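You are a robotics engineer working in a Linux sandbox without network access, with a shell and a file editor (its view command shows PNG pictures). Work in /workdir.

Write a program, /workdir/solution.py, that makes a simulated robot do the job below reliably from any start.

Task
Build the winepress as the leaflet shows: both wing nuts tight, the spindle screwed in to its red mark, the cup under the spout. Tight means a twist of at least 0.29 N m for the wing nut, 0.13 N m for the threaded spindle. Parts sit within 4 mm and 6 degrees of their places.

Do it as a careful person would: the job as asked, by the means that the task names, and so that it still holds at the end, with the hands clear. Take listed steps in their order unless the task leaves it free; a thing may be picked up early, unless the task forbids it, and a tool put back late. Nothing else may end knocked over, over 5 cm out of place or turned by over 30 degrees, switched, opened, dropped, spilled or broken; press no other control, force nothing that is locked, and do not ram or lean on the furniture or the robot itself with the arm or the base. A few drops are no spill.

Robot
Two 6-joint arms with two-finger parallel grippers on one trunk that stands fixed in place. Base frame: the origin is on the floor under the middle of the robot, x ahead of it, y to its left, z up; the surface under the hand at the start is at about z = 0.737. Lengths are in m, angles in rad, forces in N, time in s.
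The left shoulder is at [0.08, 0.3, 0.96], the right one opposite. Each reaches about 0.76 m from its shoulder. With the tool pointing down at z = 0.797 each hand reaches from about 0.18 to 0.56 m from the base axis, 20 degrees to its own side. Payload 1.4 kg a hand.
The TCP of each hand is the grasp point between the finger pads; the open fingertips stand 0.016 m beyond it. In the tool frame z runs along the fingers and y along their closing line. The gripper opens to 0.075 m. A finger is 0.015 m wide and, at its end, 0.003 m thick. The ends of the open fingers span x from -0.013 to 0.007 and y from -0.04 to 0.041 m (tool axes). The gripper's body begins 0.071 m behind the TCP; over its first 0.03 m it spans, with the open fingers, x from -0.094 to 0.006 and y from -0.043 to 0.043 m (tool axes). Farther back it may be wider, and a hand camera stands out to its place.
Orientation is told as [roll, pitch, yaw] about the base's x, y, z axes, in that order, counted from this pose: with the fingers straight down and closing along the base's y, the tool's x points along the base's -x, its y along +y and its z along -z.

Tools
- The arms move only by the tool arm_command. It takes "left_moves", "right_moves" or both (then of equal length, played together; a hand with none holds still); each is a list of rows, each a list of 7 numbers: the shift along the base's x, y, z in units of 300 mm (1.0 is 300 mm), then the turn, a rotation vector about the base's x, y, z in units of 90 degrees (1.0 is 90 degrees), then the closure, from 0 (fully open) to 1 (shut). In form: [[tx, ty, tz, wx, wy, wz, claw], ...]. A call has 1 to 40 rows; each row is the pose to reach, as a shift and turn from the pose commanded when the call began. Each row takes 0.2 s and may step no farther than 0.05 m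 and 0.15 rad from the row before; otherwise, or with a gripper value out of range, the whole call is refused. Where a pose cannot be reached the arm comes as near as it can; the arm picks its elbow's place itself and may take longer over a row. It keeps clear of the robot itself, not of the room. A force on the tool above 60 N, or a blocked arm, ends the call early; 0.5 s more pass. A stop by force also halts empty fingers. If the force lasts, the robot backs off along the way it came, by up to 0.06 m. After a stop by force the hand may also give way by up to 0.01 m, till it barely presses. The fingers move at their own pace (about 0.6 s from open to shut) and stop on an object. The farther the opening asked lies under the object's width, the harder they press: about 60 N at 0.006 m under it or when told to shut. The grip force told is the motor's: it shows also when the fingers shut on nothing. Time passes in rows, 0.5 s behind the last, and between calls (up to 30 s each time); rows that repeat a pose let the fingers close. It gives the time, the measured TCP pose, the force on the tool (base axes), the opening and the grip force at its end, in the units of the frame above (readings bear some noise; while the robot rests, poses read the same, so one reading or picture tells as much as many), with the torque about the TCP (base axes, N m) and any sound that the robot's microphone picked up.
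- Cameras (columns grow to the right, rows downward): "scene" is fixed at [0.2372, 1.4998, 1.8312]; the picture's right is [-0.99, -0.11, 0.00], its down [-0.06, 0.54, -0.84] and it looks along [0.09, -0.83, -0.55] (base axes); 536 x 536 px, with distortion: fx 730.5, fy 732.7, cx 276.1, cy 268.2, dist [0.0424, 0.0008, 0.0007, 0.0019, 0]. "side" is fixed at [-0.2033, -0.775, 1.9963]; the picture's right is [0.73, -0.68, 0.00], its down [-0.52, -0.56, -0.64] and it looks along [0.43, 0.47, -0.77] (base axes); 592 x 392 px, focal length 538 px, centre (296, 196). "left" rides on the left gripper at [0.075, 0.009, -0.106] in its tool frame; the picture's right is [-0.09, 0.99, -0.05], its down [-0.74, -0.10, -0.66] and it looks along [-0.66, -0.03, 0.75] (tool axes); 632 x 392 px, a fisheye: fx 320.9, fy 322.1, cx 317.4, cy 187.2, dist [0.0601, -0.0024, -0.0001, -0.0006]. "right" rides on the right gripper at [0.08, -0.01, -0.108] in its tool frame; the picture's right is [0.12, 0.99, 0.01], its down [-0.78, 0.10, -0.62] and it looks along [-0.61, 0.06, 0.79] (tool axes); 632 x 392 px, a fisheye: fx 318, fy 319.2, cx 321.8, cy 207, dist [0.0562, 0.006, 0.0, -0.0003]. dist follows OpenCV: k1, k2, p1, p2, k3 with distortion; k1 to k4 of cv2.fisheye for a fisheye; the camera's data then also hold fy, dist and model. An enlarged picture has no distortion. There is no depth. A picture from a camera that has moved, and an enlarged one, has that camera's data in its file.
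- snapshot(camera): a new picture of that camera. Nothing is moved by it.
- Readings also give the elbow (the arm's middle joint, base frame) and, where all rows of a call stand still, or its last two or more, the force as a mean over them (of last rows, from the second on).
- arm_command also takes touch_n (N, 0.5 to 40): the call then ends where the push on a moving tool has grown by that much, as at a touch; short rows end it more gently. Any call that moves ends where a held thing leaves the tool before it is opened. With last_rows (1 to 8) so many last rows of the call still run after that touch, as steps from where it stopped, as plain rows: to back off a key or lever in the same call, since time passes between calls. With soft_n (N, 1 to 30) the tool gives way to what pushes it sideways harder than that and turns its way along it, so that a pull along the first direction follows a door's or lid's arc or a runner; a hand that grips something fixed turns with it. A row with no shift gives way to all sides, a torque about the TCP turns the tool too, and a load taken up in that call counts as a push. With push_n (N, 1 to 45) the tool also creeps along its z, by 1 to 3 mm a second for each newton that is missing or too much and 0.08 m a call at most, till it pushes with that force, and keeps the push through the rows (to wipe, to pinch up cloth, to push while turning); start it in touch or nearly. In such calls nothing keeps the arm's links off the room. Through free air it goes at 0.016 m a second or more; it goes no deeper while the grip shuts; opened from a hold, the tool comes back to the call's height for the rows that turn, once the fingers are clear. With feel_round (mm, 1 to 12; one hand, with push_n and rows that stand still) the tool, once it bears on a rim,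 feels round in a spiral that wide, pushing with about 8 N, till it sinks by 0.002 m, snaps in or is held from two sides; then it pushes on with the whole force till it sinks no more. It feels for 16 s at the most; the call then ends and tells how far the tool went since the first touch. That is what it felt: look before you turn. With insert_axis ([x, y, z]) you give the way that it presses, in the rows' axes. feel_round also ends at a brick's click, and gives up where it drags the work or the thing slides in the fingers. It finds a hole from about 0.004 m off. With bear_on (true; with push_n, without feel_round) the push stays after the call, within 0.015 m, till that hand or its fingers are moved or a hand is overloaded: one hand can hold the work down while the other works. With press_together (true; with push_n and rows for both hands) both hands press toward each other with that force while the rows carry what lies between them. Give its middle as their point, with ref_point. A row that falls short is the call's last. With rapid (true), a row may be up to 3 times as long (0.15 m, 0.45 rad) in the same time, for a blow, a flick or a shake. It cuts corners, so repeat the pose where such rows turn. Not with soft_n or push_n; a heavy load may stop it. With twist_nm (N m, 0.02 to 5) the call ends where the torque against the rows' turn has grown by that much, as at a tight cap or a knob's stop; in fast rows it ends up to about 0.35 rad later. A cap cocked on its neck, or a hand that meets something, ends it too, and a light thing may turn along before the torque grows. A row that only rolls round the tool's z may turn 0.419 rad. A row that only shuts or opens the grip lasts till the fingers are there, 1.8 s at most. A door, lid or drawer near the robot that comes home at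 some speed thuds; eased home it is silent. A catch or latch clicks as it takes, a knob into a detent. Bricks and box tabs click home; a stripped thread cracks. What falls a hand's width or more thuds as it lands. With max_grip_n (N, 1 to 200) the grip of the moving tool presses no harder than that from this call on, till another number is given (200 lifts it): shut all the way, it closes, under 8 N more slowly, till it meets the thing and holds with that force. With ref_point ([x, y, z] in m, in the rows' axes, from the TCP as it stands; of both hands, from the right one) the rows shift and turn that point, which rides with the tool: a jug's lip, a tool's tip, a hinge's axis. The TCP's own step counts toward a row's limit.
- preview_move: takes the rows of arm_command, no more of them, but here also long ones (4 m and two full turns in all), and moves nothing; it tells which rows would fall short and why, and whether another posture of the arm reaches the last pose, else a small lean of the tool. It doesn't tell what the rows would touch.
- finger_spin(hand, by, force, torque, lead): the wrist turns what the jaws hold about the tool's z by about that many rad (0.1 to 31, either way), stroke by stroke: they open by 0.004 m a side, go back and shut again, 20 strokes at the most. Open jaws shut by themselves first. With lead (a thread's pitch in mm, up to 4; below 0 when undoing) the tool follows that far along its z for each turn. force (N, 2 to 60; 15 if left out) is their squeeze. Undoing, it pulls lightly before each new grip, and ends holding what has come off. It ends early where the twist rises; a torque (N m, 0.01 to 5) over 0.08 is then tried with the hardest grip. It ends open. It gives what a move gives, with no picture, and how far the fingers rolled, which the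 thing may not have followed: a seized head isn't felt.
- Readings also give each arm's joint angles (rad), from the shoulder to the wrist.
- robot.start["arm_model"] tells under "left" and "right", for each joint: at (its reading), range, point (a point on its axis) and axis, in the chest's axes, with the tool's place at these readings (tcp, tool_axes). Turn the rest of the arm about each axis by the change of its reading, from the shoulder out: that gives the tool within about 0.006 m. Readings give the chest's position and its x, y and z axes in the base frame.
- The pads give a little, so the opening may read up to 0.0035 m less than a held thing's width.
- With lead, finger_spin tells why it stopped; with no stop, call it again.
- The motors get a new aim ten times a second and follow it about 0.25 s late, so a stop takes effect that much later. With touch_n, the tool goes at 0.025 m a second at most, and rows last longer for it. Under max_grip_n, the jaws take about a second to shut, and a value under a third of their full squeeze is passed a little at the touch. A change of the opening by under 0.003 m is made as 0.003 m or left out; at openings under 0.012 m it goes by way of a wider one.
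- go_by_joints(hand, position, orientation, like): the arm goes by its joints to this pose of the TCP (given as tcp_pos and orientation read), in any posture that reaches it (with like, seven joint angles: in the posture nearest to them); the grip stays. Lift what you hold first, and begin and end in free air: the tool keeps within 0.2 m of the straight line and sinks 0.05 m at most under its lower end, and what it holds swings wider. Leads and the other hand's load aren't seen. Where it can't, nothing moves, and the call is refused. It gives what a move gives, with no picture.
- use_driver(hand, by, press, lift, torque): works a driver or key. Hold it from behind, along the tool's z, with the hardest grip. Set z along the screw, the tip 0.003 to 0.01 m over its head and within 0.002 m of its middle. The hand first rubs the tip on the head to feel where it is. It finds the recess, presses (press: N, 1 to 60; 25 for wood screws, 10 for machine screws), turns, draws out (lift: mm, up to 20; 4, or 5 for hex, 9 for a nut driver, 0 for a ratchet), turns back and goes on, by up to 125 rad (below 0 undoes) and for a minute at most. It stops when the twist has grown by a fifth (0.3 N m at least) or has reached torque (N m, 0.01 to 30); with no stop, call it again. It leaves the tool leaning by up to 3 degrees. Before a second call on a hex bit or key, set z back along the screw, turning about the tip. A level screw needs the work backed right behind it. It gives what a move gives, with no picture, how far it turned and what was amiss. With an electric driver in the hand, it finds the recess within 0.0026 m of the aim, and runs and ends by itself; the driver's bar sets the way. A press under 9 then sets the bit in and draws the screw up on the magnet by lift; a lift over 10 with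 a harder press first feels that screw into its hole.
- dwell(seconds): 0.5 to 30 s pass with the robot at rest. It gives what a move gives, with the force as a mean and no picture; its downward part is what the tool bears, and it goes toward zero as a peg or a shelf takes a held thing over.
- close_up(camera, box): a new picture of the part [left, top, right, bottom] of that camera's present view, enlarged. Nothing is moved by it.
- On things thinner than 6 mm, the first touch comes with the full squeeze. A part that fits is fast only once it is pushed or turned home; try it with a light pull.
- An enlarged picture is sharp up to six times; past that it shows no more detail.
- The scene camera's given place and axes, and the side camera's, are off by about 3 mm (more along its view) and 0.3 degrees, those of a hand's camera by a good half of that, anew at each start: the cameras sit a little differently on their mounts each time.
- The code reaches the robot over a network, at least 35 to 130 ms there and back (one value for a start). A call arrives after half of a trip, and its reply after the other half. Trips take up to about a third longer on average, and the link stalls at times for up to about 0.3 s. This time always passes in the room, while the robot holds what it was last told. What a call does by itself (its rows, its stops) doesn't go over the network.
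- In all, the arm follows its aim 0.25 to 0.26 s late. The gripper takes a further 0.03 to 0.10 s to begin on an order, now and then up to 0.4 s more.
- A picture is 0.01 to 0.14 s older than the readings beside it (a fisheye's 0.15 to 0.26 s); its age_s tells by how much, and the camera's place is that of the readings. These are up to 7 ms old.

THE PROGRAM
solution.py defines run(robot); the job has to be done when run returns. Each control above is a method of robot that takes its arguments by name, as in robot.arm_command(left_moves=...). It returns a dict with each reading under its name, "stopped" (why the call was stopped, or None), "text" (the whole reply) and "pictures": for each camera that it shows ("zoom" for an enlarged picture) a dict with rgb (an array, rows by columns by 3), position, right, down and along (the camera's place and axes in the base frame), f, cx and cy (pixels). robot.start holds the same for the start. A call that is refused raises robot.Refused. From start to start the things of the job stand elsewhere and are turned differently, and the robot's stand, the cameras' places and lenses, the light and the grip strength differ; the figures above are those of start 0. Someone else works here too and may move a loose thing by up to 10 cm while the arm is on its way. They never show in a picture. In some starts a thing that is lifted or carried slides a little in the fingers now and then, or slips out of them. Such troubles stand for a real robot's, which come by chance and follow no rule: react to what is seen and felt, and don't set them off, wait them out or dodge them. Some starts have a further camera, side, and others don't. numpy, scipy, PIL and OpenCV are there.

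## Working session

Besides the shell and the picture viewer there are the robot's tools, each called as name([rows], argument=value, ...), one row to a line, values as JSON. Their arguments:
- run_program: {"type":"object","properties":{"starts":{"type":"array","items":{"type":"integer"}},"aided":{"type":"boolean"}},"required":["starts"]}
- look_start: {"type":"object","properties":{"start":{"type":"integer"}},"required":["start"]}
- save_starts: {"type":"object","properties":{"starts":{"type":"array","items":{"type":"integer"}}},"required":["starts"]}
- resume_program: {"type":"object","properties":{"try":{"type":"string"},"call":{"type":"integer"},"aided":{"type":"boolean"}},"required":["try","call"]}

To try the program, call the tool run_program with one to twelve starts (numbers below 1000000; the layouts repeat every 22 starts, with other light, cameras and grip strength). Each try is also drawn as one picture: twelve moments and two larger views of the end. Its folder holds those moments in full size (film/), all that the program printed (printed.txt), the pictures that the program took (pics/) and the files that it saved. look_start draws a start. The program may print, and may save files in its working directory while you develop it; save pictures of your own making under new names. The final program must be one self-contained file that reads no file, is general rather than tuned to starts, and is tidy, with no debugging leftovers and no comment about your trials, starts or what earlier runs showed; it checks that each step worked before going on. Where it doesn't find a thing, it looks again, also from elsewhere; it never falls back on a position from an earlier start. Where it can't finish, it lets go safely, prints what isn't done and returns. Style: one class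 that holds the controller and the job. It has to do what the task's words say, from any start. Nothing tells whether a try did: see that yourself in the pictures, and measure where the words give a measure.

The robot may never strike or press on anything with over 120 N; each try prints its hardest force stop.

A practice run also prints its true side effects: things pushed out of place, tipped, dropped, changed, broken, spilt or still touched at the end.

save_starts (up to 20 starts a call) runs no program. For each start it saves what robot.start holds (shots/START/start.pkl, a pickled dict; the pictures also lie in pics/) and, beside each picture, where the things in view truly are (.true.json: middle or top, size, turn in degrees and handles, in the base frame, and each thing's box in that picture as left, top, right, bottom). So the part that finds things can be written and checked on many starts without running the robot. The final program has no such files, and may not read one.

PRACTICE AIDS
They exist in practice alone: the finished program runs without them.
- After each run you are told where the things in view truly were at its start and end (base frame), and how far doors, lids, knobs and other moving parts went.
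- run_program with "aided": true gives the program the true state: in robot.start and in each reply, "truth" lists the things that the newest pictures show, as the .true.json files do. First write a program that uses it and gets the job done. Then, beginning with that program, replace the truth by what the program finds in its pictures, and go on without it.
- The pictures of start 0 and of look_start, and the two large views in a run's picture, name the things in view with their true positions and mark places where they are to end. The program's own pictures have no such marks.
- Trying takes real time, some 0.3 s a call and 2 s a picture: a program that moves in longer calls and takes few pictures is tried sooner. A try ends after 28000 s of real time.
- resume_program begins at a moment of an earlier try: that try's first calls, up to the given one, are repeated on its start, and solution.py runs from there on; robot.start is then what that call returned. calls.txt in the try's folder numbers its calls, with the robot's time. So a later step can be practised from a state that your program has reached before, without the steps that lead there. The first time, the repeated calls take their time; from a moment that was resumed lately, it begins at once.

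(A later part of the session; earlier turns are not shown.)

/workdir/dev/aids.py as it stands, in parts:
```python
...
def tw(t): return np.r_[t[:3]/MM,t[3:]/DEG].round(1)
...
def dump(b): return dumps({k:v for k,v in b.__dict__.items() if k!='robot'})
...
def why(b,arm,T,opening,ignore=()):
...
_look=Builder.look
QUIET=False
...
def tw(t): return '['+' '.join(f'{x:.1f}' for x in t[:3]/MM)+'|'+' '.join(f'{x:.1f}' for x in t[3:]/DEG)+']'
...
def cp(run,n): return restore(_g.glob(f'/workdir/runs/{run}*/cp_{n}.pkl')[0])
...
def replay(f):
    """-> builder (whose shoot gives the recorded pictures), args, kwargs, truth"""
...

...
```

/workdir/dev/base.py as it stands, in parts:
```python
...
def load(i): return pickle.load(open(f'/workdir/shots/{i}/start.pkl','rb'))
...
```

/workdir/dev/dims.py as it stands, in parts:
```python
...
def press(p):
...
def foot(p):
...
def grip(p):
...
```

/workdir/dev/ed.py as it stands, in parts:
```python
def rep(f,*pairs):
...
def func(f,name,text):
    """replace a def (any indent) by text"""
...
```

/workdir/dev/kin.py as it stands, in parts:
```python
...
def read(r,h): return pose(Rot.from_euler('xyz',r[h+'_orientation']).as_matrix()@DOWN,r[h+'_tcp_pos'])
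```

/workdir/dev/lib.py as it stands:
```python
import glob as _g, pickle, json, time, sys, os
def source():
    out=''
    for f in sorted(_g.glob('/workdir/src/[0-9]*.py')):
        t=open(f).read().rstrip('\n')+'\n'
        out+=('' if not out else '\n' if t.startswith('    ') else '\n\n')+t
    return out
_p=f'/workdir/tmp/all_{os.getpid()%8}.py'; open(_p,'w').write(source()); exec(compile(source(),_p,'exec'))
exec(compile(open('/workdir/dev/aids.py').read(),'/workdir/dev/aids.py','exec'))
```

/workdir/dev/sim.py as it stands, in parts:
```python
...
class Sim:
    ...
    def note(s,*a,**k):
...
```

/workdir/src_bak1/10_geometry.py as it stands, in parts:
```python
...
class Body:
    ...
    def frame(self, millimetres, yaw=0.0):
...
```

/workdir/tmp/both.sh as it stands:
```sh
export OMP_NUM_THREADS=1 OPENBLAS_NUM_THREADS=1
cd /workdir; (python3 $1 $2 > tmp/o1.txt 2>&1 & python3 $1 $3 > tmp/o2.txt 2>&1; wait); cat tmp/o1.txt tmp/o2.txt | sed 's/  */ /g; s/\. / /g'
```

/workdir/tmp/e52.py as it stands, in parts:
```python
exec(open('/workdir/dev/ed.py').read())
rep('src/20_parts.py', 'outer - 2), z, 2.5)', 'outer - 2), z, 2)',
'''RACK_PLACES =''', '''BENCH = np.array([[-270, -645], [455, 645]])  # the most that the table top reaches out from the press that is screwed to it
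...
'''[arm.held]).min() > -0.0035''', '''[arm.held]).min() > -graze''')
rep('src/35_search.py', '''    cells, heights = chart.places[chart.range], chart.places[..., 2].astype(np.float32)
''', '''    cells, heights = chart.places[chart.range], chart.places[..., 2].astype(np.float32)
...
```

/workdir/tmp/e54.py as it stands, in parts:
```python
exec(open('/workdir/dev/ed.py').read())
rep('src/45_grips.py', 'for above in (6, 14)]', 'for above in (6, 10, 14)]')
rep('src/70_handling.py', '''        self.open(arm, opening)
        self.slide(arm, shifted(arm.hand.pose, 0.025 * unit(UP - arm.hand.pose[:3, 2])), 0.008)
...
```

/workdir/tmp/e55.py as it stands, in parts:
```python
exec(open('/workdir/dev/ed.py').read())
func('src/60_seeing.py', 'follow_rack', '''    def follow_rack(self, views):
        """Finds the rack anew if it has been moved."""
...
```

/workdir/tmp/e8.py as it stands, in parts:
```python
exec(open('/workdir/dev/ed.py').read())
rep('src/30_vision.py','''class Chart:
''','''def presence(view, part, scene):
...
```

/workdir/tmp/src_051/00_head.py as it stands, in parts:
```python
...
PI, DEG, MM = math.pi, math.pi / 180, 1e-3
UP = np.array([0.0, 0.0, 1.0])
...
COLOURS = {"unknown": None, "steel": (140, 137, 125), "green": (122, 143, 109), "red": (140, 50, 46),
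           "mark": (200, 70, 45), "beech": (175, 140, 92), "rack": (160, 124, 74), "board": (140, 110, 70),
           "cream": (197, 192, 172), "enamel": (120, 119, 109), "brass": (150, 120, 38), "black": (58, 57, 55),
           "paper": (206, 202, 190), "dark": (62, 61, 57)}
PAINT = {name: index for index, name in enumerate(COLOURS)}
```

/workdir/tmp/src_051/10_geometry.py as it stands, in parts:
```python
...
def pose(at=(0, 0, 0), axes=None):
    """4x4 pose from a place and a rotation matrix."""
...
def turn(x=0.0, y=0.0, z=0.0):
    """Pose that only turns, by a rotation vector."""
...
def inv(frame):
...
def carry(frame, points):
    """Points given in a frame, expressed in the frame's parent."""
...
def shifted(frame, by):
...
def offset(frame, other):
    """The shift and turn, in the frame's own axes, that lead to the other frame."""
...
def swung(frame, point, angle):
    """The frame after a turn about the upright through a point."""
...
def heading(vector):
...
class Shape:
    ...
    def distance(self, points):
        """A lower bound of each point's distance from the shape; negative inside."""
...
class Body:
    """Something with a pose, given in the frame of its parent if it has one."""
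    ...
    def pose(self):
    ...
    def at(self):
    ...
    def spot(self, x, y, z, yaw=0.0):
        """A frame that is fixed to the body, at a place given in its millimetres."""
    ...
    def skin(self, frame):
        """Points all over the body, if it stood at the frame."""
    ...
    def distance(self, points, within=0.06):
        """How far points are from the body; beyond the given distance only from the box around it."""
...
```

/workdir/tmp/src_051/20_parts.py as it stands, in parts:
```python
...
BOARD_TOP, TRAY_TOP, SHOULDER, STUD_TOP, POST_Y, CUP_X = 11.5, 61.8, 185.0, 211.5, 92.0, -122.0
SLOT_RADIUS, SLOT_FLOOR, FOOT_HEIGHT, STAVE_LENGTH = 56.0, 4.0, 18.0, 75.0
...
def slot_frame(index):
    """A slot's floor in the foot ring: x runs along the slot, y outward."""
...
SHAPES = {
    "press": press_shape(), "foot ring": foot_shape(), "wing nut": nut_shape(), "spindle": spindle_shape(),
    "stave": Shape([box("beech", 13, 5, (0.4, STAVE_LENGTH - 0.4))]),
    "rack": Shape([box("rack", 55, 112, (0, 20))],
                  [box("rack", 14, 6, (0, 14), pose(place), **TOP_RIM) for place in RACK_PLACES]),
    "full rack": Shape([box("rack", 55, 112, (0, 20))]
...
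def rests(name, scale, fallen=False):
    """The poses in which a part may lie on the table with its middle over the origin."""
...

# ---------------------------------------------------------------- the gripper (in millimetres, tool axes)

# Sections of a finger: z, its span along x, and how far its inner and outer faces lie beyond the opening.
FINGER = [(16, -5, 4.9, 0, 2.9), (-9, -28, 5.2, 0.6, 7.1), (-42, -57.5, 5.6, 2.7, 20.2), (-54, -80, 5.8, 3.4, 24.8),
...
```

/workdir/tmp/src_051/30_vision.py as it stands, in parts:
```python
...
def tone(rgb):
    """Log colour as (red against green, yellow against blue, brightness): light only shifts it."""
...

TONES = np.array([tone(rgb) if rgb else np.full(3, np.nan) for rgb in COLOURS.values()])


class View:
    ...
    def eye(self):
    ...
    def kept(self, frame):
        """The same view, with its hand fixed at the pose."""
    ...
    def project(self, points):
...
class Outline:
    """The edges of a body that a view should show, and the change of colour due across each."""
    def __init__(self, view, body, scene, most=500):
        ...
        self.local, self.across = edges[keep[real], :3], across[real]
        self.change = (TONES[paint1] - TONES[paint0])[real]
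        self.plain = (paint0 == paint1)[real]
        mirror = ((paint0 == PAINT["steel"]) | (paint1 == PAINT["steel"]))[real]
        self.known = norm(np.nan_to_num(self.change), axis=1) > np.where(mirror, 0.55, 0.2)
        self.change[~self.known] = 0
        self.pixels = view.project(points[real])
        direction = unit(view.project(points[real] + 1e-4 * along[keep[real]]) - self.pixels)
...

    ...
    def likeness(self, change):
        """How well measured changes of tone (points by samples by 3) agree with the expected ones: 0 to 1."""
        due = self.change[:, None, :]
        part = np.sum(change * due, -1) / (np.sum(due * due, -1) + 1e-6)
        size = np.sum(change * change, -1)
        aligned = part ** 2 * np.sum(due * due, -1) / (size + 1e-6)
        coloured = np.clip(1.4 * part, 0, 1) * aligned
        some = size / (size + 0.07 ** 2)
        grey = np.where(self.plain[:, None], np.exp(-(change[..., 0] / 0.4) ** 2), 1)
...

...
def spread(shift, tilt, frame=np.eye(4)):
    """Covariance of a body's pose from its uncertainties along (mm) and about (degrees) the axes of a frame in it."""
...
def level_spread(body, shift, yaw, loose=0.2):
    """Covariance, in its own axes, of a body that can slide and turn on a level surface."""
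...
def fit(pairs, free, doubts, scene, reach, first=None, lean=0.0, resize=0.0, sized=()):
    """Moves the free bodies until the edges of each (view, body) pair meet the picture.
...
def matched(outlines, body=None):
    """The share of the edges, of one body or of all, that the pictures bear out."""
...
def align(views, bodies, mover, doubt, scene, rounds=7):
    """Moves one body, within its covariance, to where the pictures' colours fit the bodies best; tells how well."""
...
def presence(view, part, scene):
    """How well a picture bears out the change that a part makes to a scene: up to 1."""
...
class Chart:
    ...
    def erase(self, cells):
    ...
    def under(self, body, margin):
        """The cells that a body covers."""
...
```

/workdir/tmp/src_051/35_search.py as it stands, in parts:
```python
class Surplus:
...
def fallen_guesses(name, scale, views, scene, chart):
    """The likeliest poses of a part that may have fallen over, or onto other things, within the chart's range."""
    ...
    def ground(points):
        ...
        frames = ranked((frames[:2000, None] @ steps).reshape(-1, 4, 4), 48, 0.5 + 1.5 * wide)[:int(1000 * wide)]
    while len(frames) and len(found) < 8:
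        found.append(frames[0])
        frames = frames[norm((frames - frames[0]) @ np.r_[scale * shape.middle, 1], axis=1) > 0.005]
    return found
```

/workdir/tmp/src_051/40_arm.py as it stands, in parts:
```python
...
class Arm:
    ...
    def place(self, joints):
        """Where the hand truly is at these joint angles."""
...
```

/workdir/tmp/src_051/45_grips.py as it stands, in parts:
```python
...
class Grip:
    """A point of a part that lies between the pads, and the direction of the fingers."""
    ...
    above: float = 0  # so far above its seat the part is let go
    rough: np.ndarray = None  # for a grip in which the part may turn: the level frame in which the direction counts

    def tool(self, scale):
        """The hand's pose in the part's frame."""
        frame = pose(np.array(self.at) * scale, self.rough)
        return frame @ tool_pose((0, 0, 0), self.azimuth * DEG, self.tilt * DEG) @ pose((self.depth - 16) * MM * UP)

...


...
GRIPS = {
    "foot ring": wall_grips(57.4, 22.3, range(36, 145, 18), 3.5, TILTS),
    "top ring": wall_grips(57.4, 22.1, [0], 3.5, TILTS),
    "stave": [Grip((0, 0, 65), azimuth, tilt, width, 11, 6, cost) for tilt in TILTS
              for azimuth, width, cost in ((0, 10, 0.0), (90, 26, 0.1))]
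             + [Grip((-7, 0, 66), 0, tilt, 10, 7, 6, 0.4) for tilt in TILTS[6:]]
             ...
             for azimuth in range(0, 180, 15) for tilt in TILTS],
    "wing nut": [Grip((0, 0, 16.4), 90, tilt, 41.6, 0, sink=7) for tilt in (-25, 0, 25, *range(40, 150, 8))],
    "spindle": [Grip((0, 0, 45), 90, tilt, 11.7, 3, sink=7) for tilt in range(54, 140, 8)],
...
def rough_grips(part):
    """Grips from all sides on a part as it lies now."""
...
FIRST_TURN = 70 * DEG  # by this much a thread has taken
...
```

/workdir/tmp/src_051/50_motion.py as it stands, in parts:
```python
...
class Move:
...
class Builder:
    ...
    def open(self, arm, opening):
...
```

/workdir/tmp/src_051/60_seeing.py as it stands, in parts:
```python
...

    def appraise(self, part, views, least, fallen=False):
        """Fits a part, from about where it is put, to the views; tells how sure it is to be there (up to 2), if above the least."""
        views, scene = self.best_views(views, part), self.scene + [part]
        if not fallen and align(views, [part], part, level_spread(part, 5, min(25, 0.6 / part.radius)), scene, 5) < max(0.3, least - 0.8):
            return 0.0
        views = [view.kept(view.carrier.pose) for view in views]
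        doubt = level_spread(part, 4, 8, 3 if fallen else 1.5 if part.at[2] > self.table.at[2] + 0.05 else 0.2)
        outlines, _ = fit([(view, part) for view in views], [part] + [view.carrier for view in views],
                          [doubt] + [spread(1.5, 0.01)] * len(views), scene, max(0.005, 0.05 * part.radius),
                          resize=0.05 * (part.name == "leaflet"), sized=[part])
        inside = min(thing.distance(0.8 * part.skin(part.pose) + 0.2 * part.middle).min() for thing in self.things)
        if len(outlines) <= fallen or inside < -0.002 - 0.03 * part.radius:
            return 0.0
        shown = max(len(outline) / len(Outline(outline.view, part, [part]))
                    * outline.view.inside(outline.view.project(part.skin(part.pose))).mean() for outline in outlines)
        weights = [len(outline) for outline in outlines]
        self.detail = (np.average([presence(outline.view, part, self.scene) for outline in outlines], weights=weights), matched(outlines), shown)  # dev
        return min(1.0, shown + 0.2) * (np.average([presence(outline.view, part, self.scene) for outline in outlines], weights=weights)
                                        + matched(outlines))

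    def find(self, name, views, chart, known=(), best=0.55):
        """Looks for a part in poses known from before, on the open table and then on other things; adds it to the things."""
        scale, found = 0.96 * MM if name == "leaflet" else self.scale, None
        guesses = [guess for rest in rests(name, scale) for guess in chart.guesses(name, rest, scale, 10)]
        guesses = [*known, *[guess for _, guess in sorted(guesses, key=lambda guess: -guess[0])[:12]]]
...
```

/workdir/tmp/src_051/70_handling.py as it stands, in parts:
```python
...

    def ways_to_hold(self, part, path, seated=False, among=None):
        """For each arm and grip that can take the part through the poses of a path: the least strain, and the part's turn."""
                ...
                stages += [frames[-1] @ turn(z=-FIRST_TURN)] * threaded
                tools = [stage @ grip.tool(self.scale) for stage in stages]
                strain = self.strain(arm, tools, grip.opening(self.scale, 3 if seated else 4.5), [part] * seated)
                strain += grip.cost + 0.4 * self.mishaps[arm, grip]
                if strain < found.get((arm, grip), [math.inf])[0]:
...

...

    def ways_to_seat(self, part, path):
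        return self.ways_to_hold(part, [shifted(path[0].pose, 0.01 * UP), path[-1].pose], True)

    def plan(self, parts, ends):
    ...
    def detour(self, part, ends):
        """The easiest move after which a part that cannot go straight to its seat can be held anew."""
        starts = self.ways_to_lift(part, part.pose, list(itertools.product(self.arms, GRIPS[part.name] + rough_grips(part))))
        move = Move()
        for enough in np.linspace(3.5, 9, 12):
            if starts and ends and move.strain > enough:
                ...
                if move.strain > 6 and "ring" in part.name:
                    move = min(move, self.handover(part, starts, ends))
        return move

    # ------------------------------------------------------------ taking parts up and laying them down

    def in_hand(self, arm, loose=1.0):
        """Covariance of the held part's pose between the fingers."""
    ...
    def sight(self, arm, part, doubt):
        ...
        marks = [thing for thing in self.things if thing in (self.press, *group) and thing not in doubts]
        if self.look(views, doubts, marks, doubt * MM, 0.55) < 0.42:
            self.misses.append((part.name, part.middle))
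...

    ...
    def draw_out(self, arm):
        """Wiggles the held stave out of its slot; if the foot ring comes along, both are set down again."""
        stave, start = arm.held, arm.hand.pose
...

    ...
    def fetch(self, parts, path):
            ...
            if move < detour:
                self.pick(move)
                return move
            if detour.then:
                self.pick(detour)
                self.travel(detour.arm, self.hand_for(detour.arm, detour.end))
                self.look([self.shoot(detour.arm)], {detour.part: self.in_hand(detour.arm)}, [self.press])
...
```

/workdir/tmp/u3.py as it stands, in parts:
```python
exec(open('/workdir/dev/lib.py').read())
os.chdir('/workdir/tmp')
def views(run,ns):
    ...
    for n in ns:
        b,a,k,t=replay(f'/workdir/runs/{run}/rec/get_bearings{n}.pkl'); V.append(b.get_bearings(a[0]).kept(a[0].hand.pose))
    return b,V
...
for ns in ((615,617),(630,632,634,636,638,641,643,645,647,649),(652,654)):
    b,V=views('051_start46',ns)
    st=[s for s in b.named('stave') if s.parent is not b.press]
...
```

```bash
cd /workdir; cat > tmp/u4.py <<'E'
exec(open('/workdir/dev/lib.py').read())
os.chdir('/workdir/tmp'); QUIET=True
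out={}
for f in sorted(_g.glob('/workdir/runs/051_*/rec/sight*.pkl')+_g.glob('/workdir/runs/051_*/rec/inspect*[05].pkl')):
    b,a,k,t=replay(f); s='sight' in f
    part=a[1] if s else next(iter(a[1]))
    if part.name not in('wing nut','beam'): continue
    R=[]
    def lk(*x,**y): r=_look(b,*x,**y); R.append(r); return r
    b.look=lk
    try: (b.sight if s else b.inspect)(*a,**k)
    except Failed: pass
    out[f]=(part.name,s,R[0],inv(a[0].hand.pose)@part.pose,part.pose)
pickle.dump(out,open(sys.argv[1],'wb')); print(len(out))
E
(time python3 tmp/u4.py before.pkl) 2>&1 | grep -v "^$" | head -3
cat > tmp/e.py <<'E'
exec(open('/workdir/dev/ed.py').read())
rep('src/30_vision.py','''for rgb in COLOURS.values()])
''','''for rgb in COLOURS.values()])
GLINTS = np.array([tone((245, 215, 115)) if name == "brass" else TONES[index] for name, index in PAINT.items()])
''','''        self.change = (TONES[paint1] - TONES[paint0])[real]
''','''        self.changes = np.array([(tones[paint1] - tones[paint0])[real] for tones in (TONES, GLINTS)])
''','''        self.known = norm(np.nan_to_num(self.change), axis=1) > np.where(mirror, 0.55, 0.2)
        self.change[~self.known] = 0
''','''        self.known = norm(np.nan_to_num(self.changes[0]), axis=1) > np.where(mirror, 0.55, 0.2)
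        self.changes[:, ~self.known] = 0
''','''        due = self.change[:, None, :]
''','''        due = self.changes[:1 + (self.body.name == "wing nut"), :, None]
''','''        coloured = np.clip(1.4 * part, 0, 1) * aligned
''','''        coloured = np.max(np.clip(1.4 * part, 0, 1) * aligned, 0)
''')
E
python3 tmp/e.py; (time python3 tmp/u4.py after.pkl) 2>&1 | grep -v "^$" | head -3
cat > tmp/u5.py <<'E'
exec(open('/workdir/dev/lib.py').read())
A,B=[pickle.load(open(f'/workdir/tmp/{n}.pkl','rb')) for n in ('before','after')]
for s in (True,False):
    K=[k for k in A if A[k][1]==s and A[k][0]=='wing nut']
    for D in (A,B): print(s,len(K),np.percentile([D[k][2] for k in K],[0,5,25,50,75,100]))
    d=np.array([[norm(x[:3])/MM,norm(x[3:])/DEG] for x in [offset(A[k][3],B[k][3]) for k in K]]); print(np.percentile(d,[50,90,97,100],axis=0).T)
E
python3 tmp/u5.py
```

```text
169
real	0m33.348s
user	0m41.489s
169
real	0m31.526s
user	0m39.789s
True 63 [0.36 0.45 0.59 0.64 0.68 0.77]
True 63 [0.49 0.54 0.63 0.68 0.7  0.81]
[[0.07 0.26 0.36 0.69]
 [0.1  0.42 0.7  0.78]]
False 86 [0.51 0.53 0.57 0.6  0.61 0.65]
False 86 [0.51 0.54 0.58 0.6  0.62 0.65]
[[0.06 0.16 0.34 0.46]
 [0.05 0.31 0.75 8.39]]
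```

```bash
cd /workdir; cat >> tmp/u5.py <<'E'
k=K[d[:,1].argmax()]; print(k,A[k][2],B[k][2],tw(offset(A[k][3],B[k][3])))
E
python3 tmp/u5.py | tail -1
cat > tmp/e.py <<'E'
exec(open('/workdir/dev/ed.py').read())
rep('src/20_parts.py','''

# ---------------------------------------------------------------- the gripper''','''

def slant(frame, rest):
    """About how far (rad) a part's pose is tipped from one in which it may lie."""
    return norm(np.abs(frame[2, :3]) - np.abs(rest[2, :3]))


# ---------------------------------------------------------------- the gripper''')
rep('src/35_search.py','''    while len(frames) and len(found) < 8:
        found.append(frames[0])
''','''    while len(frames) and len(found) < 16:
        middle = carry(frames[0], scale * shape.middle)
        for rest in rests(name, scale, True):  # it may well lie flat there
            axis = 2 * (abs(rest[2, 2]) < 0.9)
            if slant(frames[0], rest) < 0.9:
                found.append(pose((*middle[:2], ground(middle))) @ turn(z=heading(frames[0][:, axis]) - heading(rest[:, axis])) @ rest)
        found.append(frames[0])
''')
func('src/60_seeing.py','appraise','''    def appraise(self, part, views, least, fallen=False):
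        """Fits a part, from about where it is put, to the views; tells how sure it is to be there (up to 2), if above the least."""
        views, scene = self.best_views(views, part), self.scene + [part]
        leans = min(slant(part.pose, rest) for rest in rests(part.name, part.scale, True)) > 0.06
        if not fallen and align(views, [part], part, level_spread(part, 5, min(25, 0.6 / part.radius)), scene, 5) < max(0.3, least - 0.8):
            return 0.0
        views = [view.kept(view.carrier.pose) for view in views]
        doubt = level_spread(part, 4, 8, 3 if leans else 1.5 if part.at[2] > self.table.at[2] + 0.05 else 0.2)
        outlines, _ = fit([(view, part) for view in views], [part] + [view.carrier for view in views],
                          [doubt] + [spread(1.5, 0.01)] * len(views), scene, max(0.005, 0.05 * part.radius),
                          resize=0.05 * (part.name == "leaflet"), sized=[part])
        inside = min(thing.distance(0.8 * part.skin(part.pose) + 0.2 * part.middle).min() for thing in self.things)
        if len(outlines) <= fallen or inside < -0.002 - 0.03 * part.radius:
            return 0.0
        shown = max(len(outline) / len(Outline(outline.view, part, [part]))
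                    * outline.view.inside(outline.view.project(part.skin(part.pose))).mean() for outline in outlines)
        present = np.average([presence(outline.view, part, self.scene) for outline in outlines], weights=[*map(len, outlines)])
        self.detail = (present, matched(outlines), shown)  # dev
        return min(1.0, shown + 0.2) * (present + matched(outlines)) - 0.1 * leans

    def missed(self, part):
        """How often a part has been missed in this place."""
        return sum(name == part.name and norm(place - part.middle) < 0.02 for name, place in self.misses)
''')
func('src/60_seeing.py','find','''    def find(self, name, views, chart, known=(), least=0.55):
        """Looks for a part in poses known from before, on the open table and then on other things; adds it to the things."""
        scale, found, best = 0.96 * MM if name == "leaflet" else self.scale, None, -math.inf
        guesses = [guess for rest in rests(name, scale) for guess in chart.guesses(name, rest, scale, 10)]
        guesses = [*known, *[guess for _, guess in sorted(guesses, key=lambda guess: -guess[0])[:12]]]
        scores = []  # dev
        for fallen in (False, True):
            if fallen:
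                may_have = best < 1.2 and name in GRIPS and self.surveys > 1 and chart.range.any()
                guesses, least = fallen_guesses(name, scale, views, self.scene, chart) if may_have else [], 0.78
            for guess in guesses:
                part = Body(name, SHAPES[name], guess, scale=scale)
                if best < 1.3 or norm(part.middle - found.middle) < 0.015:
                    score = self.appraise(part, views, max(best, least), fallen)
                    scores.append((score, part.middle))  # dev
                    if score > max(least, best + 0.2 * self.missed(part)):
                        best, found = score - 0.2 * self.missed(part), part
        if found:
            self.note(name, round(best, 2), round(max([s for s, at in scores if norm(at - found.middle) > 0.03] + [0]), 2), found.middle.round(3).tolist(), end="; ")
            self.things.append(found)
            chart.erase(chart.under(found, 0.008))
        return found
''')
rep('src/70_handling.py','''doubt * MM, 0.55) < 0.42:''','''doubt * MM, 0.55) < 0.42 - 0.05 * min(2, self.missed(part)):''',
'''                tools = [stage @ grip.tool(self.scale) for stage in stages]
''','''                tools = [stage @ grip.tool(self.scale) for stage in stages]
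                tools += [stage @ grip.tool(self.scale, grip.pivot) for stage in stages if seated and grip.pivot]
''','''                    move = min(move, self.handover(part, starts, ends))
        return move
''','''                    move = min(move, self.handover(part, starts, ends))
        if starts and ends and move.strain > 20:  # it takes two stops: the first is where new grips open up
            fresh = {way: [9 + 3 * all(arm is not way[0] for arm, _ in ends)] for way in exact if way not in starts}
            move = min(move, *[self.stopover(part, starts, fresh) for _ in range(2)])
        return move
''','''        starts = self.ways_to_lift(part, part.pose, list(itertools.product(self.arms, GRIPS[part.name] + rough_grips(part))))
        move = Move()
''','''        exact, rough = [list(itertools.product(self.arms, grips)) for grips in (GRIPS[part.name], rough_grips(part))]
        starts, move = self.ways_to_lift(part, part.pose, exact + rough), Move()
''')
rep('src/45_grips.py','''    rough: np.ndarray''','''    pivot: float = 0  # by so much the part may tip between the pads as they close
    rough: np.ndarray''','''    def tool(self, scale):''','''    def tool(self, scale, pivot=0.0):''','''self.azimuth * DEG, self.tilt * DEG)''','''self.azimuth * DEG, (self.tilt + pivot) * DEG)''',
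'''    "wing nut": [Grip((0, 0, 16.4), 90, tilt, 41.6, 0, sink=7) for tilt in (-25, 0, 25, *range(40, 150, 8))],''',
'''    "wing nut": [Grip((0, 0, 16.4), 90, tilt, 41.6, 0, sink=7, pivot=max(0, 9 - abs(tilt - 76) / 2))
                 for tilt in (-25, 0, 25, *range(40, 150, 8))],''')
E
python3 tmp/e.py; grep -n "def heading" -A4 src/10_geometry.py; grep -n "def tool_pose" -A8 src/*.py
cat > tmp/u6.py <<'E'
exec(open('/workdir/dev/lib.py').read())
g=GRIPS['wing nut'][7]; print(g.tilt,g.pivot, tw(offset(np.eye(4),inv(g.tool(MM,10))@g.tool(MM))))
b=cp('051_start53',757); arm=b.arms[1]; part=arm.held
top,taken=[b.press.spot(0,POST_Y,z) for z in (STUD_TOP,STUD_TOP-6)]
sv=part.local
for gs in (1,0):
    e=b.ways_to_seat(part,[top,taken]); print([(a.name,g.tilt,round(s,1),round(heading(m[:3,0])/DEG)) for (a,g),(s,m) in e.items()])
    for g in GRIPS['wing nut']: g.pivot=0
m=e[arm,arm.grip][1]; end=b.hand_for(arm,taken.pose@m)
for T in (b.hand_for(arm,shifted(top.pose@m,.014*UP)),end,swung(end,taken.at,-FIRST_TURN)): print(why(b,arm,T,arm.opening,[part]))
E
python3 tmp/u6.py
```

```text
/workdir/runs/051_start55/rec/inspect1110.pkl 0.5109747658043364 0.5301374328325139 [-0.0 0.3 0.2|0.0 -0.0 -8.4]
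75:def heading(vector):
76-    return math.atan2(vector[1], vector[0])
77-
78-
79-# ---------------------------------------------------------------- shapes (in millimetres)
src/40_arm.py:7:def tool_pose(at, azimuth, tilt):
src/40_arm.py-8-    """A tool pose with a level closing line; the fingers lean from straight down toward the azimuth."""
src/40_arm.py-9-    return pose(at, rot(azimuth * UP) @ rot([0, -tilt, 0]) @ TOOL_DOWN)
src/40_arm.py-10-
src/40_arm.py-11-
src/40_arm.py-12-def claw_for(opening):
src/40_arm.py-13-    return float(np.clip(1 - opening / FULL_OPENING, 0, 1))
src/40_arm.py-14-
src/40_arm.py-15-
72 7.0 [-2.8 0.0 0.2|0.0 10.0 0.0]
[('left', 48, np.float64(0.5), -90), ('left', 56, np.float64(0.6), -90), ('left', 64, np.float64(0.6), -90), ('left', 72, np.float64(0.7), -90), ('left', 40, np.float64(0.7), -90), ('left', 80, np.float64(0.8), -90), ('left', 88, np.float64(0.8), -90), ('left', 96, np.float64(0.9), -90), ('right', 64, np.float64(1.4), -30)]
[('left', 48, np.float64(0.5), -90), ('left', 56, np.float64(0.6), -90), ('left', 64, np.float64(0.6), -90), ('left', 72, np.float64(0.7), -90), ('left', 40, np.float64(0.7), -90), ('left', 80, np.float64(0.8), -90), ('left', 88, np.float64(0.8), -90), ('left', 96, np.float64(0.9), -90), ('right', 80, np.float64(2.2), -45), ('right', 64, np.float64(1.4), -30), ('right', 72, np.float64(0.7), -30)]Traceback (most recent call last):
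  File "/workdir/tmp/u6.py", line 9, in <module>
    m=e[arm,arm.grip][1]; end=b.hand_for(arm,taken.pose@m)
      ~^^^^^^^^^^^^^^
KeyError: (<__main__.Arm object at 0x7fbae7975e50>, Grip(at=(0, 0, 16.4), azimuth=90, tilt=72, width=41.6, depth=0, spare=8, cost=0, sink=7, above=0, pivot=0, rough=None))
```

```bash
cd /workdir; sed -i 's/(self.tilt + pivot) \* DEG/(self.tilt - pivot) * DEG/' src/45_grips.py; sed -i 's/^m=e\[arm,arm.grip\]\[1\]/m=[v for (a,g),v in e.items() if a is arm and g.tilt==72][0][1]/; s/round(s,1)/round(float(s),1)/' tmp/u6.py; python3 tmp/u6.py
```

```text
72 7.0 [2.8 -0.0 0.2|-0.0 -10.0 -0.0]
[('left', 48, 0.5, -90), ('left', 56, 0.6, -90), ('left', 64, 0.6, -90), ('left', 72, 0.7, -90), ('left', 40, 0.7, -90), ('left', 80, 0.8, -90), ('left', 88, 0.8, -90), ('left', 96, 0.9, -90), ('right', 72, 1.2, -30)]
[('left', 48, 0.5, -90), ('left', 56, 0.6, -90), ('left', 64, 0.6, -90), ('left', 72, 0.7, -90), ('left', 40, 0.7, -90), ('left', 80, 0.8, -90), ('left', 88, 0.8, -90), ('left', 96, 0.9, -90), ('right', 80, 2.2, -45), ('right', 64, 1.4, -30), ('right', 72, 0.7, -30)]
slack 0.38 gap 39.1/20 ball [  33.  128. -387.] trunk
slack 0.46 gap 39.5/20 ball [  18.  128. -394.] trunk
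slack -0.14 gap 40.3/19 ball [  28.   -4. -121.] beam
```

```bash
cd /workdir; cat > tmp/e.py <<'E'
exec(open('/workdir/dev/ed.py').read())
rep('src/70_handling.py','''    def ways_to_hold(self, part, path, seated=False, among=None):''','''    def ways_to_hold(self, part, path, seated=False, among=None, as_held=False):''',
'''                tools = [stage @ grip.tool(self.scale) for stage in stages]
                tools += [stage @ grip.tool(self.scale, grip.pivot) for stage in stages if seated and grip.pivot]
''','''                holds = [inv(saved[1])] if as_held else [grip.tool(self.scale, pivot) for pivot in sorted({0, seated * grip.pivot})]
                tools = [stage @ hold for hold in holds for stage in stages]
''','''    def ways_to_seat(self, part, path):
        return self.ways_to_hold(part, [shifted(path[0].pose, 0.01 * UP), path[-1].pose], True)
''','''    def ways_to_seat(self, part, path, held_by=None):
        among = held_by and [(held_by, held_by.grip)]
        return self.ways_to_hold(part, [shifted(path[0].pose, 0.01 * UP), path[-1].pose], True, among, bool(held_by))
''','''                self.pick(move)
                return move
            if detour.then:''','''                self.pick(move)
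                for _, spin in self.ways_to_seat(move.part, path, move.arm).values():
                    move.end = spin
                return move
            if detour.then:''')
E
python3 tmp/e.py; cat >> tmp/u6.py <<'E'
for n in (757,808,857):
    b=cp('051_start53',n); arm=b.arms[1]; part=arm.held
    top,taken=[b.press.spot(0,POST_Y,z) for z in (STUD_TOP,STUD_TOP-6)]
    e=b.ways_to_seat(part,[top,taken],arm); print([(a.name,g.tilt,round(float(s),1),round(heading(m[:3,0])/DEG)) for (a,g),(s,m) in e.items()])
E
python3 tmp/u6.py | tail -3
cat > tmp/u7.py <<'E'
exec(open('/workdir/dev/lib.py').read())
os.chdir('/workdir/tmp')
def views(run,ns):
    V=[]
    for n in ns:
        b,a,k,t=replay(f'/workdir/runs/{run}/rec/get_bearings{n}.pkl'); V.append(b.get_bearings(a[0]).kept(a[0].hand.pose))
    return b,V
for ns in ((630,632,634,636,638,641,643,645,647,649),(652,654),(615,617)):
    b,V=views('051_start46',ns)
    s=[s for s in b.named('stave') if s.parent is not b.press][0]; b.things.remove(s)
    ch=b.chart(V)
    if len(ns)==2: ch.range&=norm((ch.places-s.middle)[...,:2],axis=-1)<0.13
    t0=time.time(); p=b.find('stave',V,ch,[s.pose],0.8); print(p.pose[2],time.time()-t0)
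for n in (622,624):
    b,a,k,t=replay(f'/workdir/runs/051_start46/rec/sight{n}.pkl'); a[1].local=p.local; b.sight(*a)
b=cp('051_start54',685); foot=b.fitted('foot ring')[0]; s=b.loose('stave')[0]
slot=[foot.spot(*slot_frame(0)[:2,3],z,0) for z in (FOOT_HEIGHT,SLOT_FLOOR)]
for rep in range(3):
  sv=s.local; ends=b.ways_to_seat(s,slot)
  for i in range(5):
    t0=time.time(); m=b.plan([s],ends)
    if m.strain<3.5+3*i: print('direct',m.strain); break
    m=b.detour(s,ends); print(round(m.strain,1),m.arm.name,m.grip.azimuth,m.grip.tilt,m.end[:3,3],round(time.time()-t0)); s.local=m.end
  s.local=sv
E
python3 tmp/u7.py
```

```text
[('right', 72, 1.7, -15)]
[('right', 72, 2.2, -15)]
[('right', 80, 0.8, -30)]
stave 0.83 0.66 [0.481, 0.02, 0.75]; [ 0.    1.   -0.    0.75] 34.076162576675415
stave 0.77 0.7 [0.482, 0.02, 0.75]; [0.   1.   0.   0.75] 3.5119030475616455
stave 0.96 0.77 [0.482, 0.02, 0.75]; [0.   1.   0.   0.75] 3.437018632888794
  look0 r[1.6 0.1 0.2|-0.0 0.1 -0.3] stav[-0.5 -0.2 -0.9|-0.2 -0.4 0.0] 61/59
  look0 r[0.5 0.1 0.3|-0.1 -0.0 0.0] stav[-0.5 -0.2 -1.1|-0.1 -0.3 0.0] 64/61
12.2 left 290 40 [0.44 0.51 0.74] 42
4.7 left 0 64 [0.42 0.5  0.73] 8
direct 2.6780985706015934
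12.1 left 290 40 [0.39 0.27 0.74] 42
5.1 left 0 64 [0.43 0.11 0.73] 9
direct 2.571003056559647
12.3 left 250 40 [0.38 0.18 0.74] 39
5.0 left 0 70 [ 0.4  -0.04  0.73] 12
direct 2.584131796691457
```

```bash
cd /workdir
timeout 560 bash tmp/both.sh dev/sim.py "p=0.01 1 12" "7 11" | uniq | cut -c1-200 | head -20; grep -H "left the tool" runs/0[345]*/log.txt | grep -v travel | cut -c1-130 | sed 's/runs.//; s/.log.txt//' | head -50
```

```text
Trying to set stave 7: the stave is not seen in the hand.
Trying to set the top ring: the top ring is not seen in the hand.
1 843 calls; worst gap -7.4 after set the beam lay_down 45s
Trying to set stave 1: the stave is not where it was.
Trying to set stave 10: the stave is not where it was.
Trying to tighten the left wing nut: the wing nut is no longer seen on its thread.
Trying to tighten the right wing nut: the wing nut is no longer seen on its thread.
12 910 calls; worst gap -7.2 after tighten the left wing nut lay_down 56s
7 752 calls; worst gap -8.4 after tighten the left wing nut lay_down 37s
11 718 calls; worst gap -6.5 after tighten the left wing nut lay_down 40s
033_start11:  [103 heard: thud stopped in row 14 (right hand): the held thing left the tool; =m]
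035_start12:  [109 stopped in row 4 (left hand): the held thing left the tool; =m]
036_start33:  [248 stopped in row 5 (right hand): the held thing left the tool; =m]
037_start33:  [88 stopped in row 6 (right hand): the held thing left the tool; =m]
037_start33:  [660 stopped in row 4 (left hand): the held thing left the tool; =m]
037_start5:  [981 stopped in row 2 (left hand): the held thing left the tool; =m]
037_start5:  [982 stopped in row 5 (left hand): the held thing left the tool; =m]
043_start24:  [1091 stopped in row 5 (left hand): the held thing left the tool; =m]
043_start24:  [1138 stopped in row 4 (left hand): the held thing left the tool; =m]
043_start24:  [1236 stopped in row 5 (left hand): the held thing left the tool; =m]
043_start24:  [1284 stopped in row 3 (left hand): the held thing left the tool; =m]
043_start24:  [1331 stopped in row 5 (left hand): the held thing left the tool; =m]
043_start24:  [1378 stopped in row 5 (left hand): the held thing left the tool; =m]
044_start25:  [1172 stopped in row 25 (right hand): the held thing left the tool; =m]
044_start25:  [1173 stopped in row 1 (right hand): the held thing left the tool; =m]
044_start26:  [1315 stopped in row 8 (right hand): the held thing left the tool; =m]
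044_start26:  [1327 stopped in row 8 (right hand): the held thing left the tool; =m]
045_start28:  [397 stopped in row 6 (right hand): the held thing left the tool; =m]
045_start40:  [240 stopped in row 4 (left hand): the held thing left the tool; =m]
048_start28:  [141 stopped in row 6 (right hand): the held thing left the tool; =m]
048_start30:  [857 stopped in row 2 (right hand): the held thing left the tool; =m]
048_start45:  [287 stopped in row 4 (right hand): the held thing left the tool; =m]
048_start45:  [1335 stopped in row 4 (right hand): the held thing left the tool; =m]
048_start45:  [1549 stopped in row 7 (right hand): the held thing left the tool; =m]
048_start45:  [1755 stopped in row 2 (right hand): the held thing left the tool; =m]
048_start45:  [1809 stopped in row 2 (right hand): the held thing left the tool; =m]
049_start29:  [1357 stopped in row 6 (right hand): the held thing left the tool; =m]
049_start29:  [1369 stopped in row 9 (right hand): the held thing left the tool; =m]
049_start29:  [1416 stopped in row 9 (right hand): the held thing left the tool; =m]
049_start29:  [1437 stopped in row 3 (right hand): the held thing left the tool; =m]
049_start29:  [1831 stopped in row 2 (right hand): the held thing left the tool; =m]
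049_start30:  [1083 stopped in row 16 (right hand): the held thing left the tool; =m]
049_start30:  [1124 stopped in row 3 (right hand): the held thing left the tool; =m]
049_start30:  [1240 stopped in row 7 (right hand): the held thing left the tool; =m]
049_start32:  [893 stopped in row 2 (left hand): the held thing left the tool; =m]
049_start32:  [917 stopped in row 2 (left hand): the held thing left the tool; =m]
049_start32:  [1031 stopped in row 2 (left hand): the held thing left the tool; =m]
049_start32:  [1278 stopped in row 10 (right hand): the held thing left the tool; =m]
050_start32:  [876 stopped in row 2 (left hand): the held thing left the tool; =m]
050_start32:  [917 stopped in row 3 (left hand): the held thing left the tool; =m]
050_start32:  [959 stopped in row 4 (left hand): the held thing left the tool; =m]
050_start32:  [999 stopped in row 6 (left hand): the held thing left the tool; =m]
050_start32:  [1056 stopped in row 3 (left hand): the held thing left the tool; =m]
050_start32:  [1135 stopped in row 4 (left hand): the held thing left the tool; =m]
050_start33:  [36 stopped in row 7 (right hand): the held thing left the tool; =m]
050_start33:  [122 heard: thud stopped in row 10 (right hand): the held thing left the tool; =m]
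050_start40:  [590 stopped in row 4 (right hand): the held thing left the tool; =m]
050_start41:  [918 stopped in row 1 (right hand): the held thing left the tool; =m]
051_start46:  [233 heard: thud stopped in row 16 (left hand): the held thing left the tool; =m]
051_start53:  [960 stopped in row 5 (right hand): the held thing left the tool; =m]
```

```bash
cd /workdir; cat dev/sim.py | cut -c1-200; cat tmp/both.sh; cat dev/go.py | cut -c1-200; cat dev/build.py
```

```text
"""offline smoke test: ideal robot, no vision. usage: sim.py [p=0.02] layouts..."""
import sys,os; A=sys.argv[1:]; sys.argv=['x']
exec(open('/workdir/dev/p1.py').read())
P=[float(a[2:]) for a in A if a.startswith('p=')]; P=P[0] if P else 0; A=[int(a) for a in A if a.isdigit()]
class Sim:
    class Refused(Exception): pass
    def __init__(s,b): s.b=b; s.cmd={a.name:a.command.copy() for a in b.arms}; s.w={a.name:0.004 for a in b.arms}; s.n=0; s.worst=(1,'')
    def arm_command(s,**k):
        (key,rows),=k.items(); n=key[:-6]; a=[a for a in s.b.arms if a.name==n][0]; c0=s.cmd[n]; s.n+=1; last=np.zeros(7)
        assert 0<len(rows)<=40
        for r in np.array(rows):
            if norm(r[:3]-last[:3])*.3>.05 or norm(rotvec(pose((0,0,0),rot(r[3:6]*PI/2)@rot(last[3:6]*PI/2).T)))>.15: raise s.Refused('step')
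            last=r; c=pose(c0[:3,3]+r[:3]*.3,rot(r[3:6]*PI/2)@c0[:3,:3]); q=a.inverse(c)+a.droop
            g=s.b.gaps(a.balls(q,s.w[n]),[a.held]).min()
            if g<s.worst[0]: s.worst=(g,s.b.what+' '+sys._getframe(3).f_code.co_name)
        s.cmd[n]=c; w=(1-r[6])*FULL_OPENING; f=sys._getframe(3).f_code.co_name; L=sys._getframe(3).f_locals
        if f=='pick' and 'exact' in L: s.stop=n,L['grip'].width*s.b.scale
        if f=='regrip' and 'width' in L and sys._getframe(2).f_code.co_name=='open': s.stop=n,L['width']*s.b.scale
        if getattr(s,'stop',[0])[0]==n: s.__dict__.setdefault('blk',{})[n]=s.stop[1]; s.stop=[0]
        blk=s.__dict__.setdefault('blk',{})
        if n in blk and w>blk[n]: del blk[n]
        s.w[n]=blk.get(n,w); out={'text':'','stopped':None}
        for e in s.b.arms:
            T=e.forward(e.inverse(s.cmd[e.name])+e.droop-e.lead); m=e.name
            out.update({m+'_tcp_pos':T[:3,3],m+'_orientation':Rotation.from_matrix(T[:3,:3]@TOOL_DOWN.T).as_euler('xyz'),m+'_width':s.w[m],m+'_grasp_force':0,m+'_wrist_force':[0,0,0],m+'_ft_torque':[0
        return out
for i in A:
    b=world(i); t=time.time(); rng=np.random.default_rng(i); b.what=''
    for a in b.arms: a.anchor()
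    b.robot=Sim(b)
    def note(s,*a,**k):
        if a[0]=='DONE': s.what='after '+a[1]
    Builder.note=note
    b.shoot=lambda arm,*a: arm.camera; b.get_bearings=lambda arm: arm.camera; b.look=lambda *a,**k: 0.0 if rng.random()<P else 0.7
    b.still_there=lambda *a: True; st=b.start_thread; b.start_thread=lambda *a: rng.random()<0.6 or st(*a)
    def stock(v):
        for n in SHAPES: b.things=[x for x in b.things if x not in [y for y in b.named(n) if True][COUNTS.get(n,1):]]
    b.take_stock=stock
    class C: range=np.ones(1,bool); places=np.zeros((1,3))
    b.chart=lambda v:C()
    def find(name,views,chart,known,best): b.things.append(Body(name,SHAPES[name],known[0],scale=b.scale)); return b.things[-1]
    if os.environ.get('OFF'):
        done=set(); rel=b.release
        def release(arm,*a):
            part=arm.held; rel(arm,*a)
            if sys._getframe(1).f_code.co_name=='put' and part.name in LOOSE_FITS and part.name not in done: done.add(part.name); part.local=shifted(part.local,[0.003,0.002,0])
        b.release=release
    b.find=find; b.build()
    print(i,b.robot.n,'calls; worst gap %.1f %s'%(b.robot.worst[0]*1e3,b.robot.worst[1]),f'{time.time()-t:.0f}s',flush=True)
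export OMP_NUM_THREADS=1 OPENBLAS_NUM_THREADS=1
cd /workdir; (python3 $1 $2 > tmp/o1.txt 2>&1 & python3 $1 $3 > tmp/o2.txt 2>&1; wait); cat tmp/o1.txt tmp/o2.txt | sed 's/  */ /g; s/\. / /g'
CP=None; PREP=lambda b:0; FIRST=0; LAST=99; ONLY=None; MAXFAIL=3
class Enough(BaseException): pass
def run(robot):
    import traceback, builtins
    b=begin(robot,CP); PREP(b); out=sys.stdout; sys.stdout=open('log.txt','w'); t0=time.time(); fails=[]; last=['']
    steps=[s for k,s in enumerate(b.steps()) if ((k in ONLY) if ONLY else FIRST<=k<=LAST)]
    Builder.steps=lambda s: steps
    def pr(*a,**k):
        k['flush']=True
        if a and a[0]=='DONE': last[0]=a[1]; return mark(b,f'{a[1]} real {time.time()-t0:.0f}')
        builtins.print(*a,**k)
        if a and str(a[0]).startswith('Trying'):
            fails.append(f'@{b.robot.n}'+a[0].split(':')[1].replace(' the','')[:34]); mark(b,'FAIL')
            if len(fails)>=MAXFAIL: raise Enough
    globals()['print']=pr
    try: b.build()
    except Enough: pass
    except Exception as e:
        traceback.print_exc(file=sys.stdout); mark(b,'CRASH'); fails.append('CRASH '+repr(e))
    sys.stdout=out; print('last:',last[0],*fails,'real',round(time.time()-t0))
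"""build.py [experiment.py] [NAME=VALUE ...] -> /workdir/solution.py"""
import sys
exec(open('/workdir/dev/lib.py').read().split('_p=')[0])
text=source()
for a in sys.argv[1:]:
    if a==sys.argv[1]: text+='\n'+open('/workdir/dev/aids.py').read()
    text+='\n'+(a if '=' in a else open(a).read())+'\n'
compile(text,'solution.py','exec'); open('/workdir/solution.py','w').write(text); print(len(text.splitlines()),'lines')
```

```bash
cd /workdir; python3 - <<'E'
t=open('dev/sim.py').read()
t=t.replace("            if g<s.worst[0]","""            if a.held and sys._getframe(2).f_code.co_name=='travel':
                m=carry(a.place(q)@a.held.local,a.held.shape.middle*s.b.scale); s.__dict__.setdefault('car',[]).append((carry(inv(s.b.press.pose),m)[0]-s.b.bounds[0,0],m[2]-s.b.table.at[2]))
            if g<s.worst[0]""")
t+="""    c=np.array(b.robot.car); print('   carry rows',len(c),'beyond edge %.2f within 5cm %.2f'%((c[:,0]<0).mean(),(c[:,0]<.05).mean()),'heights',np.percentile(c[:,1],[25,50,75,90,100]),'edge x %.2f'%(b.press.at[0]+b.bounds[0,0]))
"""
open('dev/sim.py','w').write(t)
E
timeout 570 bash tmp/both.sh dev/sim.py "0 2 4 6 8 10 12" "1 3 5 7 9 11 13" | uniq | cut -c1-200 | paste - - | head -20
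```

```text
0 715 calls; worst gap -7.6 after set the beam lay_down 36s	 carry rows 538 beyond edge 0.00 within 5cm 0.00 heights [0.13 0.16 0.23 0.29 0.39] edge x 0.26
2 768 calls; worst gap -6.2 after tighten the right wing nut lay_down 37s	 carry rows 544 beyond edge 0.00 within 5cm 0.01 heights [0.13 0.17 0.24 0.28 0.38] edge x 0.31
4 782 calls; worst gap -7.3 after set the beam lay_down 40s	 carry rows 588 beyond edge 0.00 within 5cm 0.03 heights [0.13 0.16 0.24 0.28 0.4 ] edge x 0.33
6 751 calls; worst gap -7.0 after tighten the left wing nut lay_down 40s	 carry rows 606 beyond edge 0.00 within 5cm 0.05 heights [0.13 0.16 0.23 0.28 0.43] edge x 0.33
8 790 calls; worst gap -8.3 after tighten the left wing nut lay_down 42s	 carry rows 607 beyond edge 0.00 within 5cm 0.02 heights [0.14 0.18 0.26 0.3 0.41] edge x 0.33
10 743 calls; worst gap -8.4 after tighten the left wing nut lay_down 38s	 carry rows 565 beyond edge 0.00 within 5cm 0.00 heights [0.13 0.16 0.22 0.27 0.38] edge x 0.35
12 811 calls; worst gap -7.8 after tighten the left wing nut lay_down 48s	 carry rows 683 beyond edge 0.00 within 5cm 0.00 heights [0.13 0.15 0.2 0.25 0.37] edge x 0.20
1 780 calls; worst gap -8.1 after set the beam lay_down 38s	 carry rows 540 beyond edge 0.00 within 5cm 0.02 heights [0.14 0.18 0.25 0.29 0.42] edge x 0.32
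3 789 calls; worst gap -8.7 after set the beam lay_down 50s	 carry rows 622 beyond edge 0.00 within 5cm 0.05 heights [0.1 0.15 0.2 0.27 0.38] edge x 0.34
5 731 calls; worst gap -5.7 after tighten the right wing nut lay_down 35s	 carry rows 577 beyond edge 0.00 within 5cm 0.01 heights [0.13 0.17 0.24 0.28 0.42] edge x 0.28
7 752 calls; worst gap -8.4 after tighten the left wing nut lay_down 37s	 carry rows 564 beyond edge 0.00 within 5cm 0.03 heights [0.13 0.17 0.25 0.28 0.38] edge x 0.28
9 849 calls; worst gap -7.3 after set the beam lay_down 45s	 carry rows 596 beyond edge 0.00 within 5cm 0.04 heights [0.1 0.16 0.23 0.28 0.4 ] edge x 0.30
11 718 calls; worst gap -6.5 after tighten the left wing nut lay_down 38s	 carry rows 545 beyond edge 0.03 within 5cm 0.04 heights [0.13 0.17 0.25 0.31 0.57] edge x 0.27
13 750 calls; worst gap -8.3 after tighten the left wing nut lay_down 33s	 carry rows 524 beyond edge 0.00 within 5cm 0.00 heights [0.13 0.16 0.21 0.27 0.41] edge x 0.25
```

```bash
cd /workdir; rm -rf tmp/src_052; cp -r src tmp/src_052; python3 dev/build.py dev/go.py MAXFAIL=8; df -h /workdir | tail -1; du -sh runs
```

```text
2637 lines
/dev/vda        252G   26G   56G  31% /
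23G	runs
```

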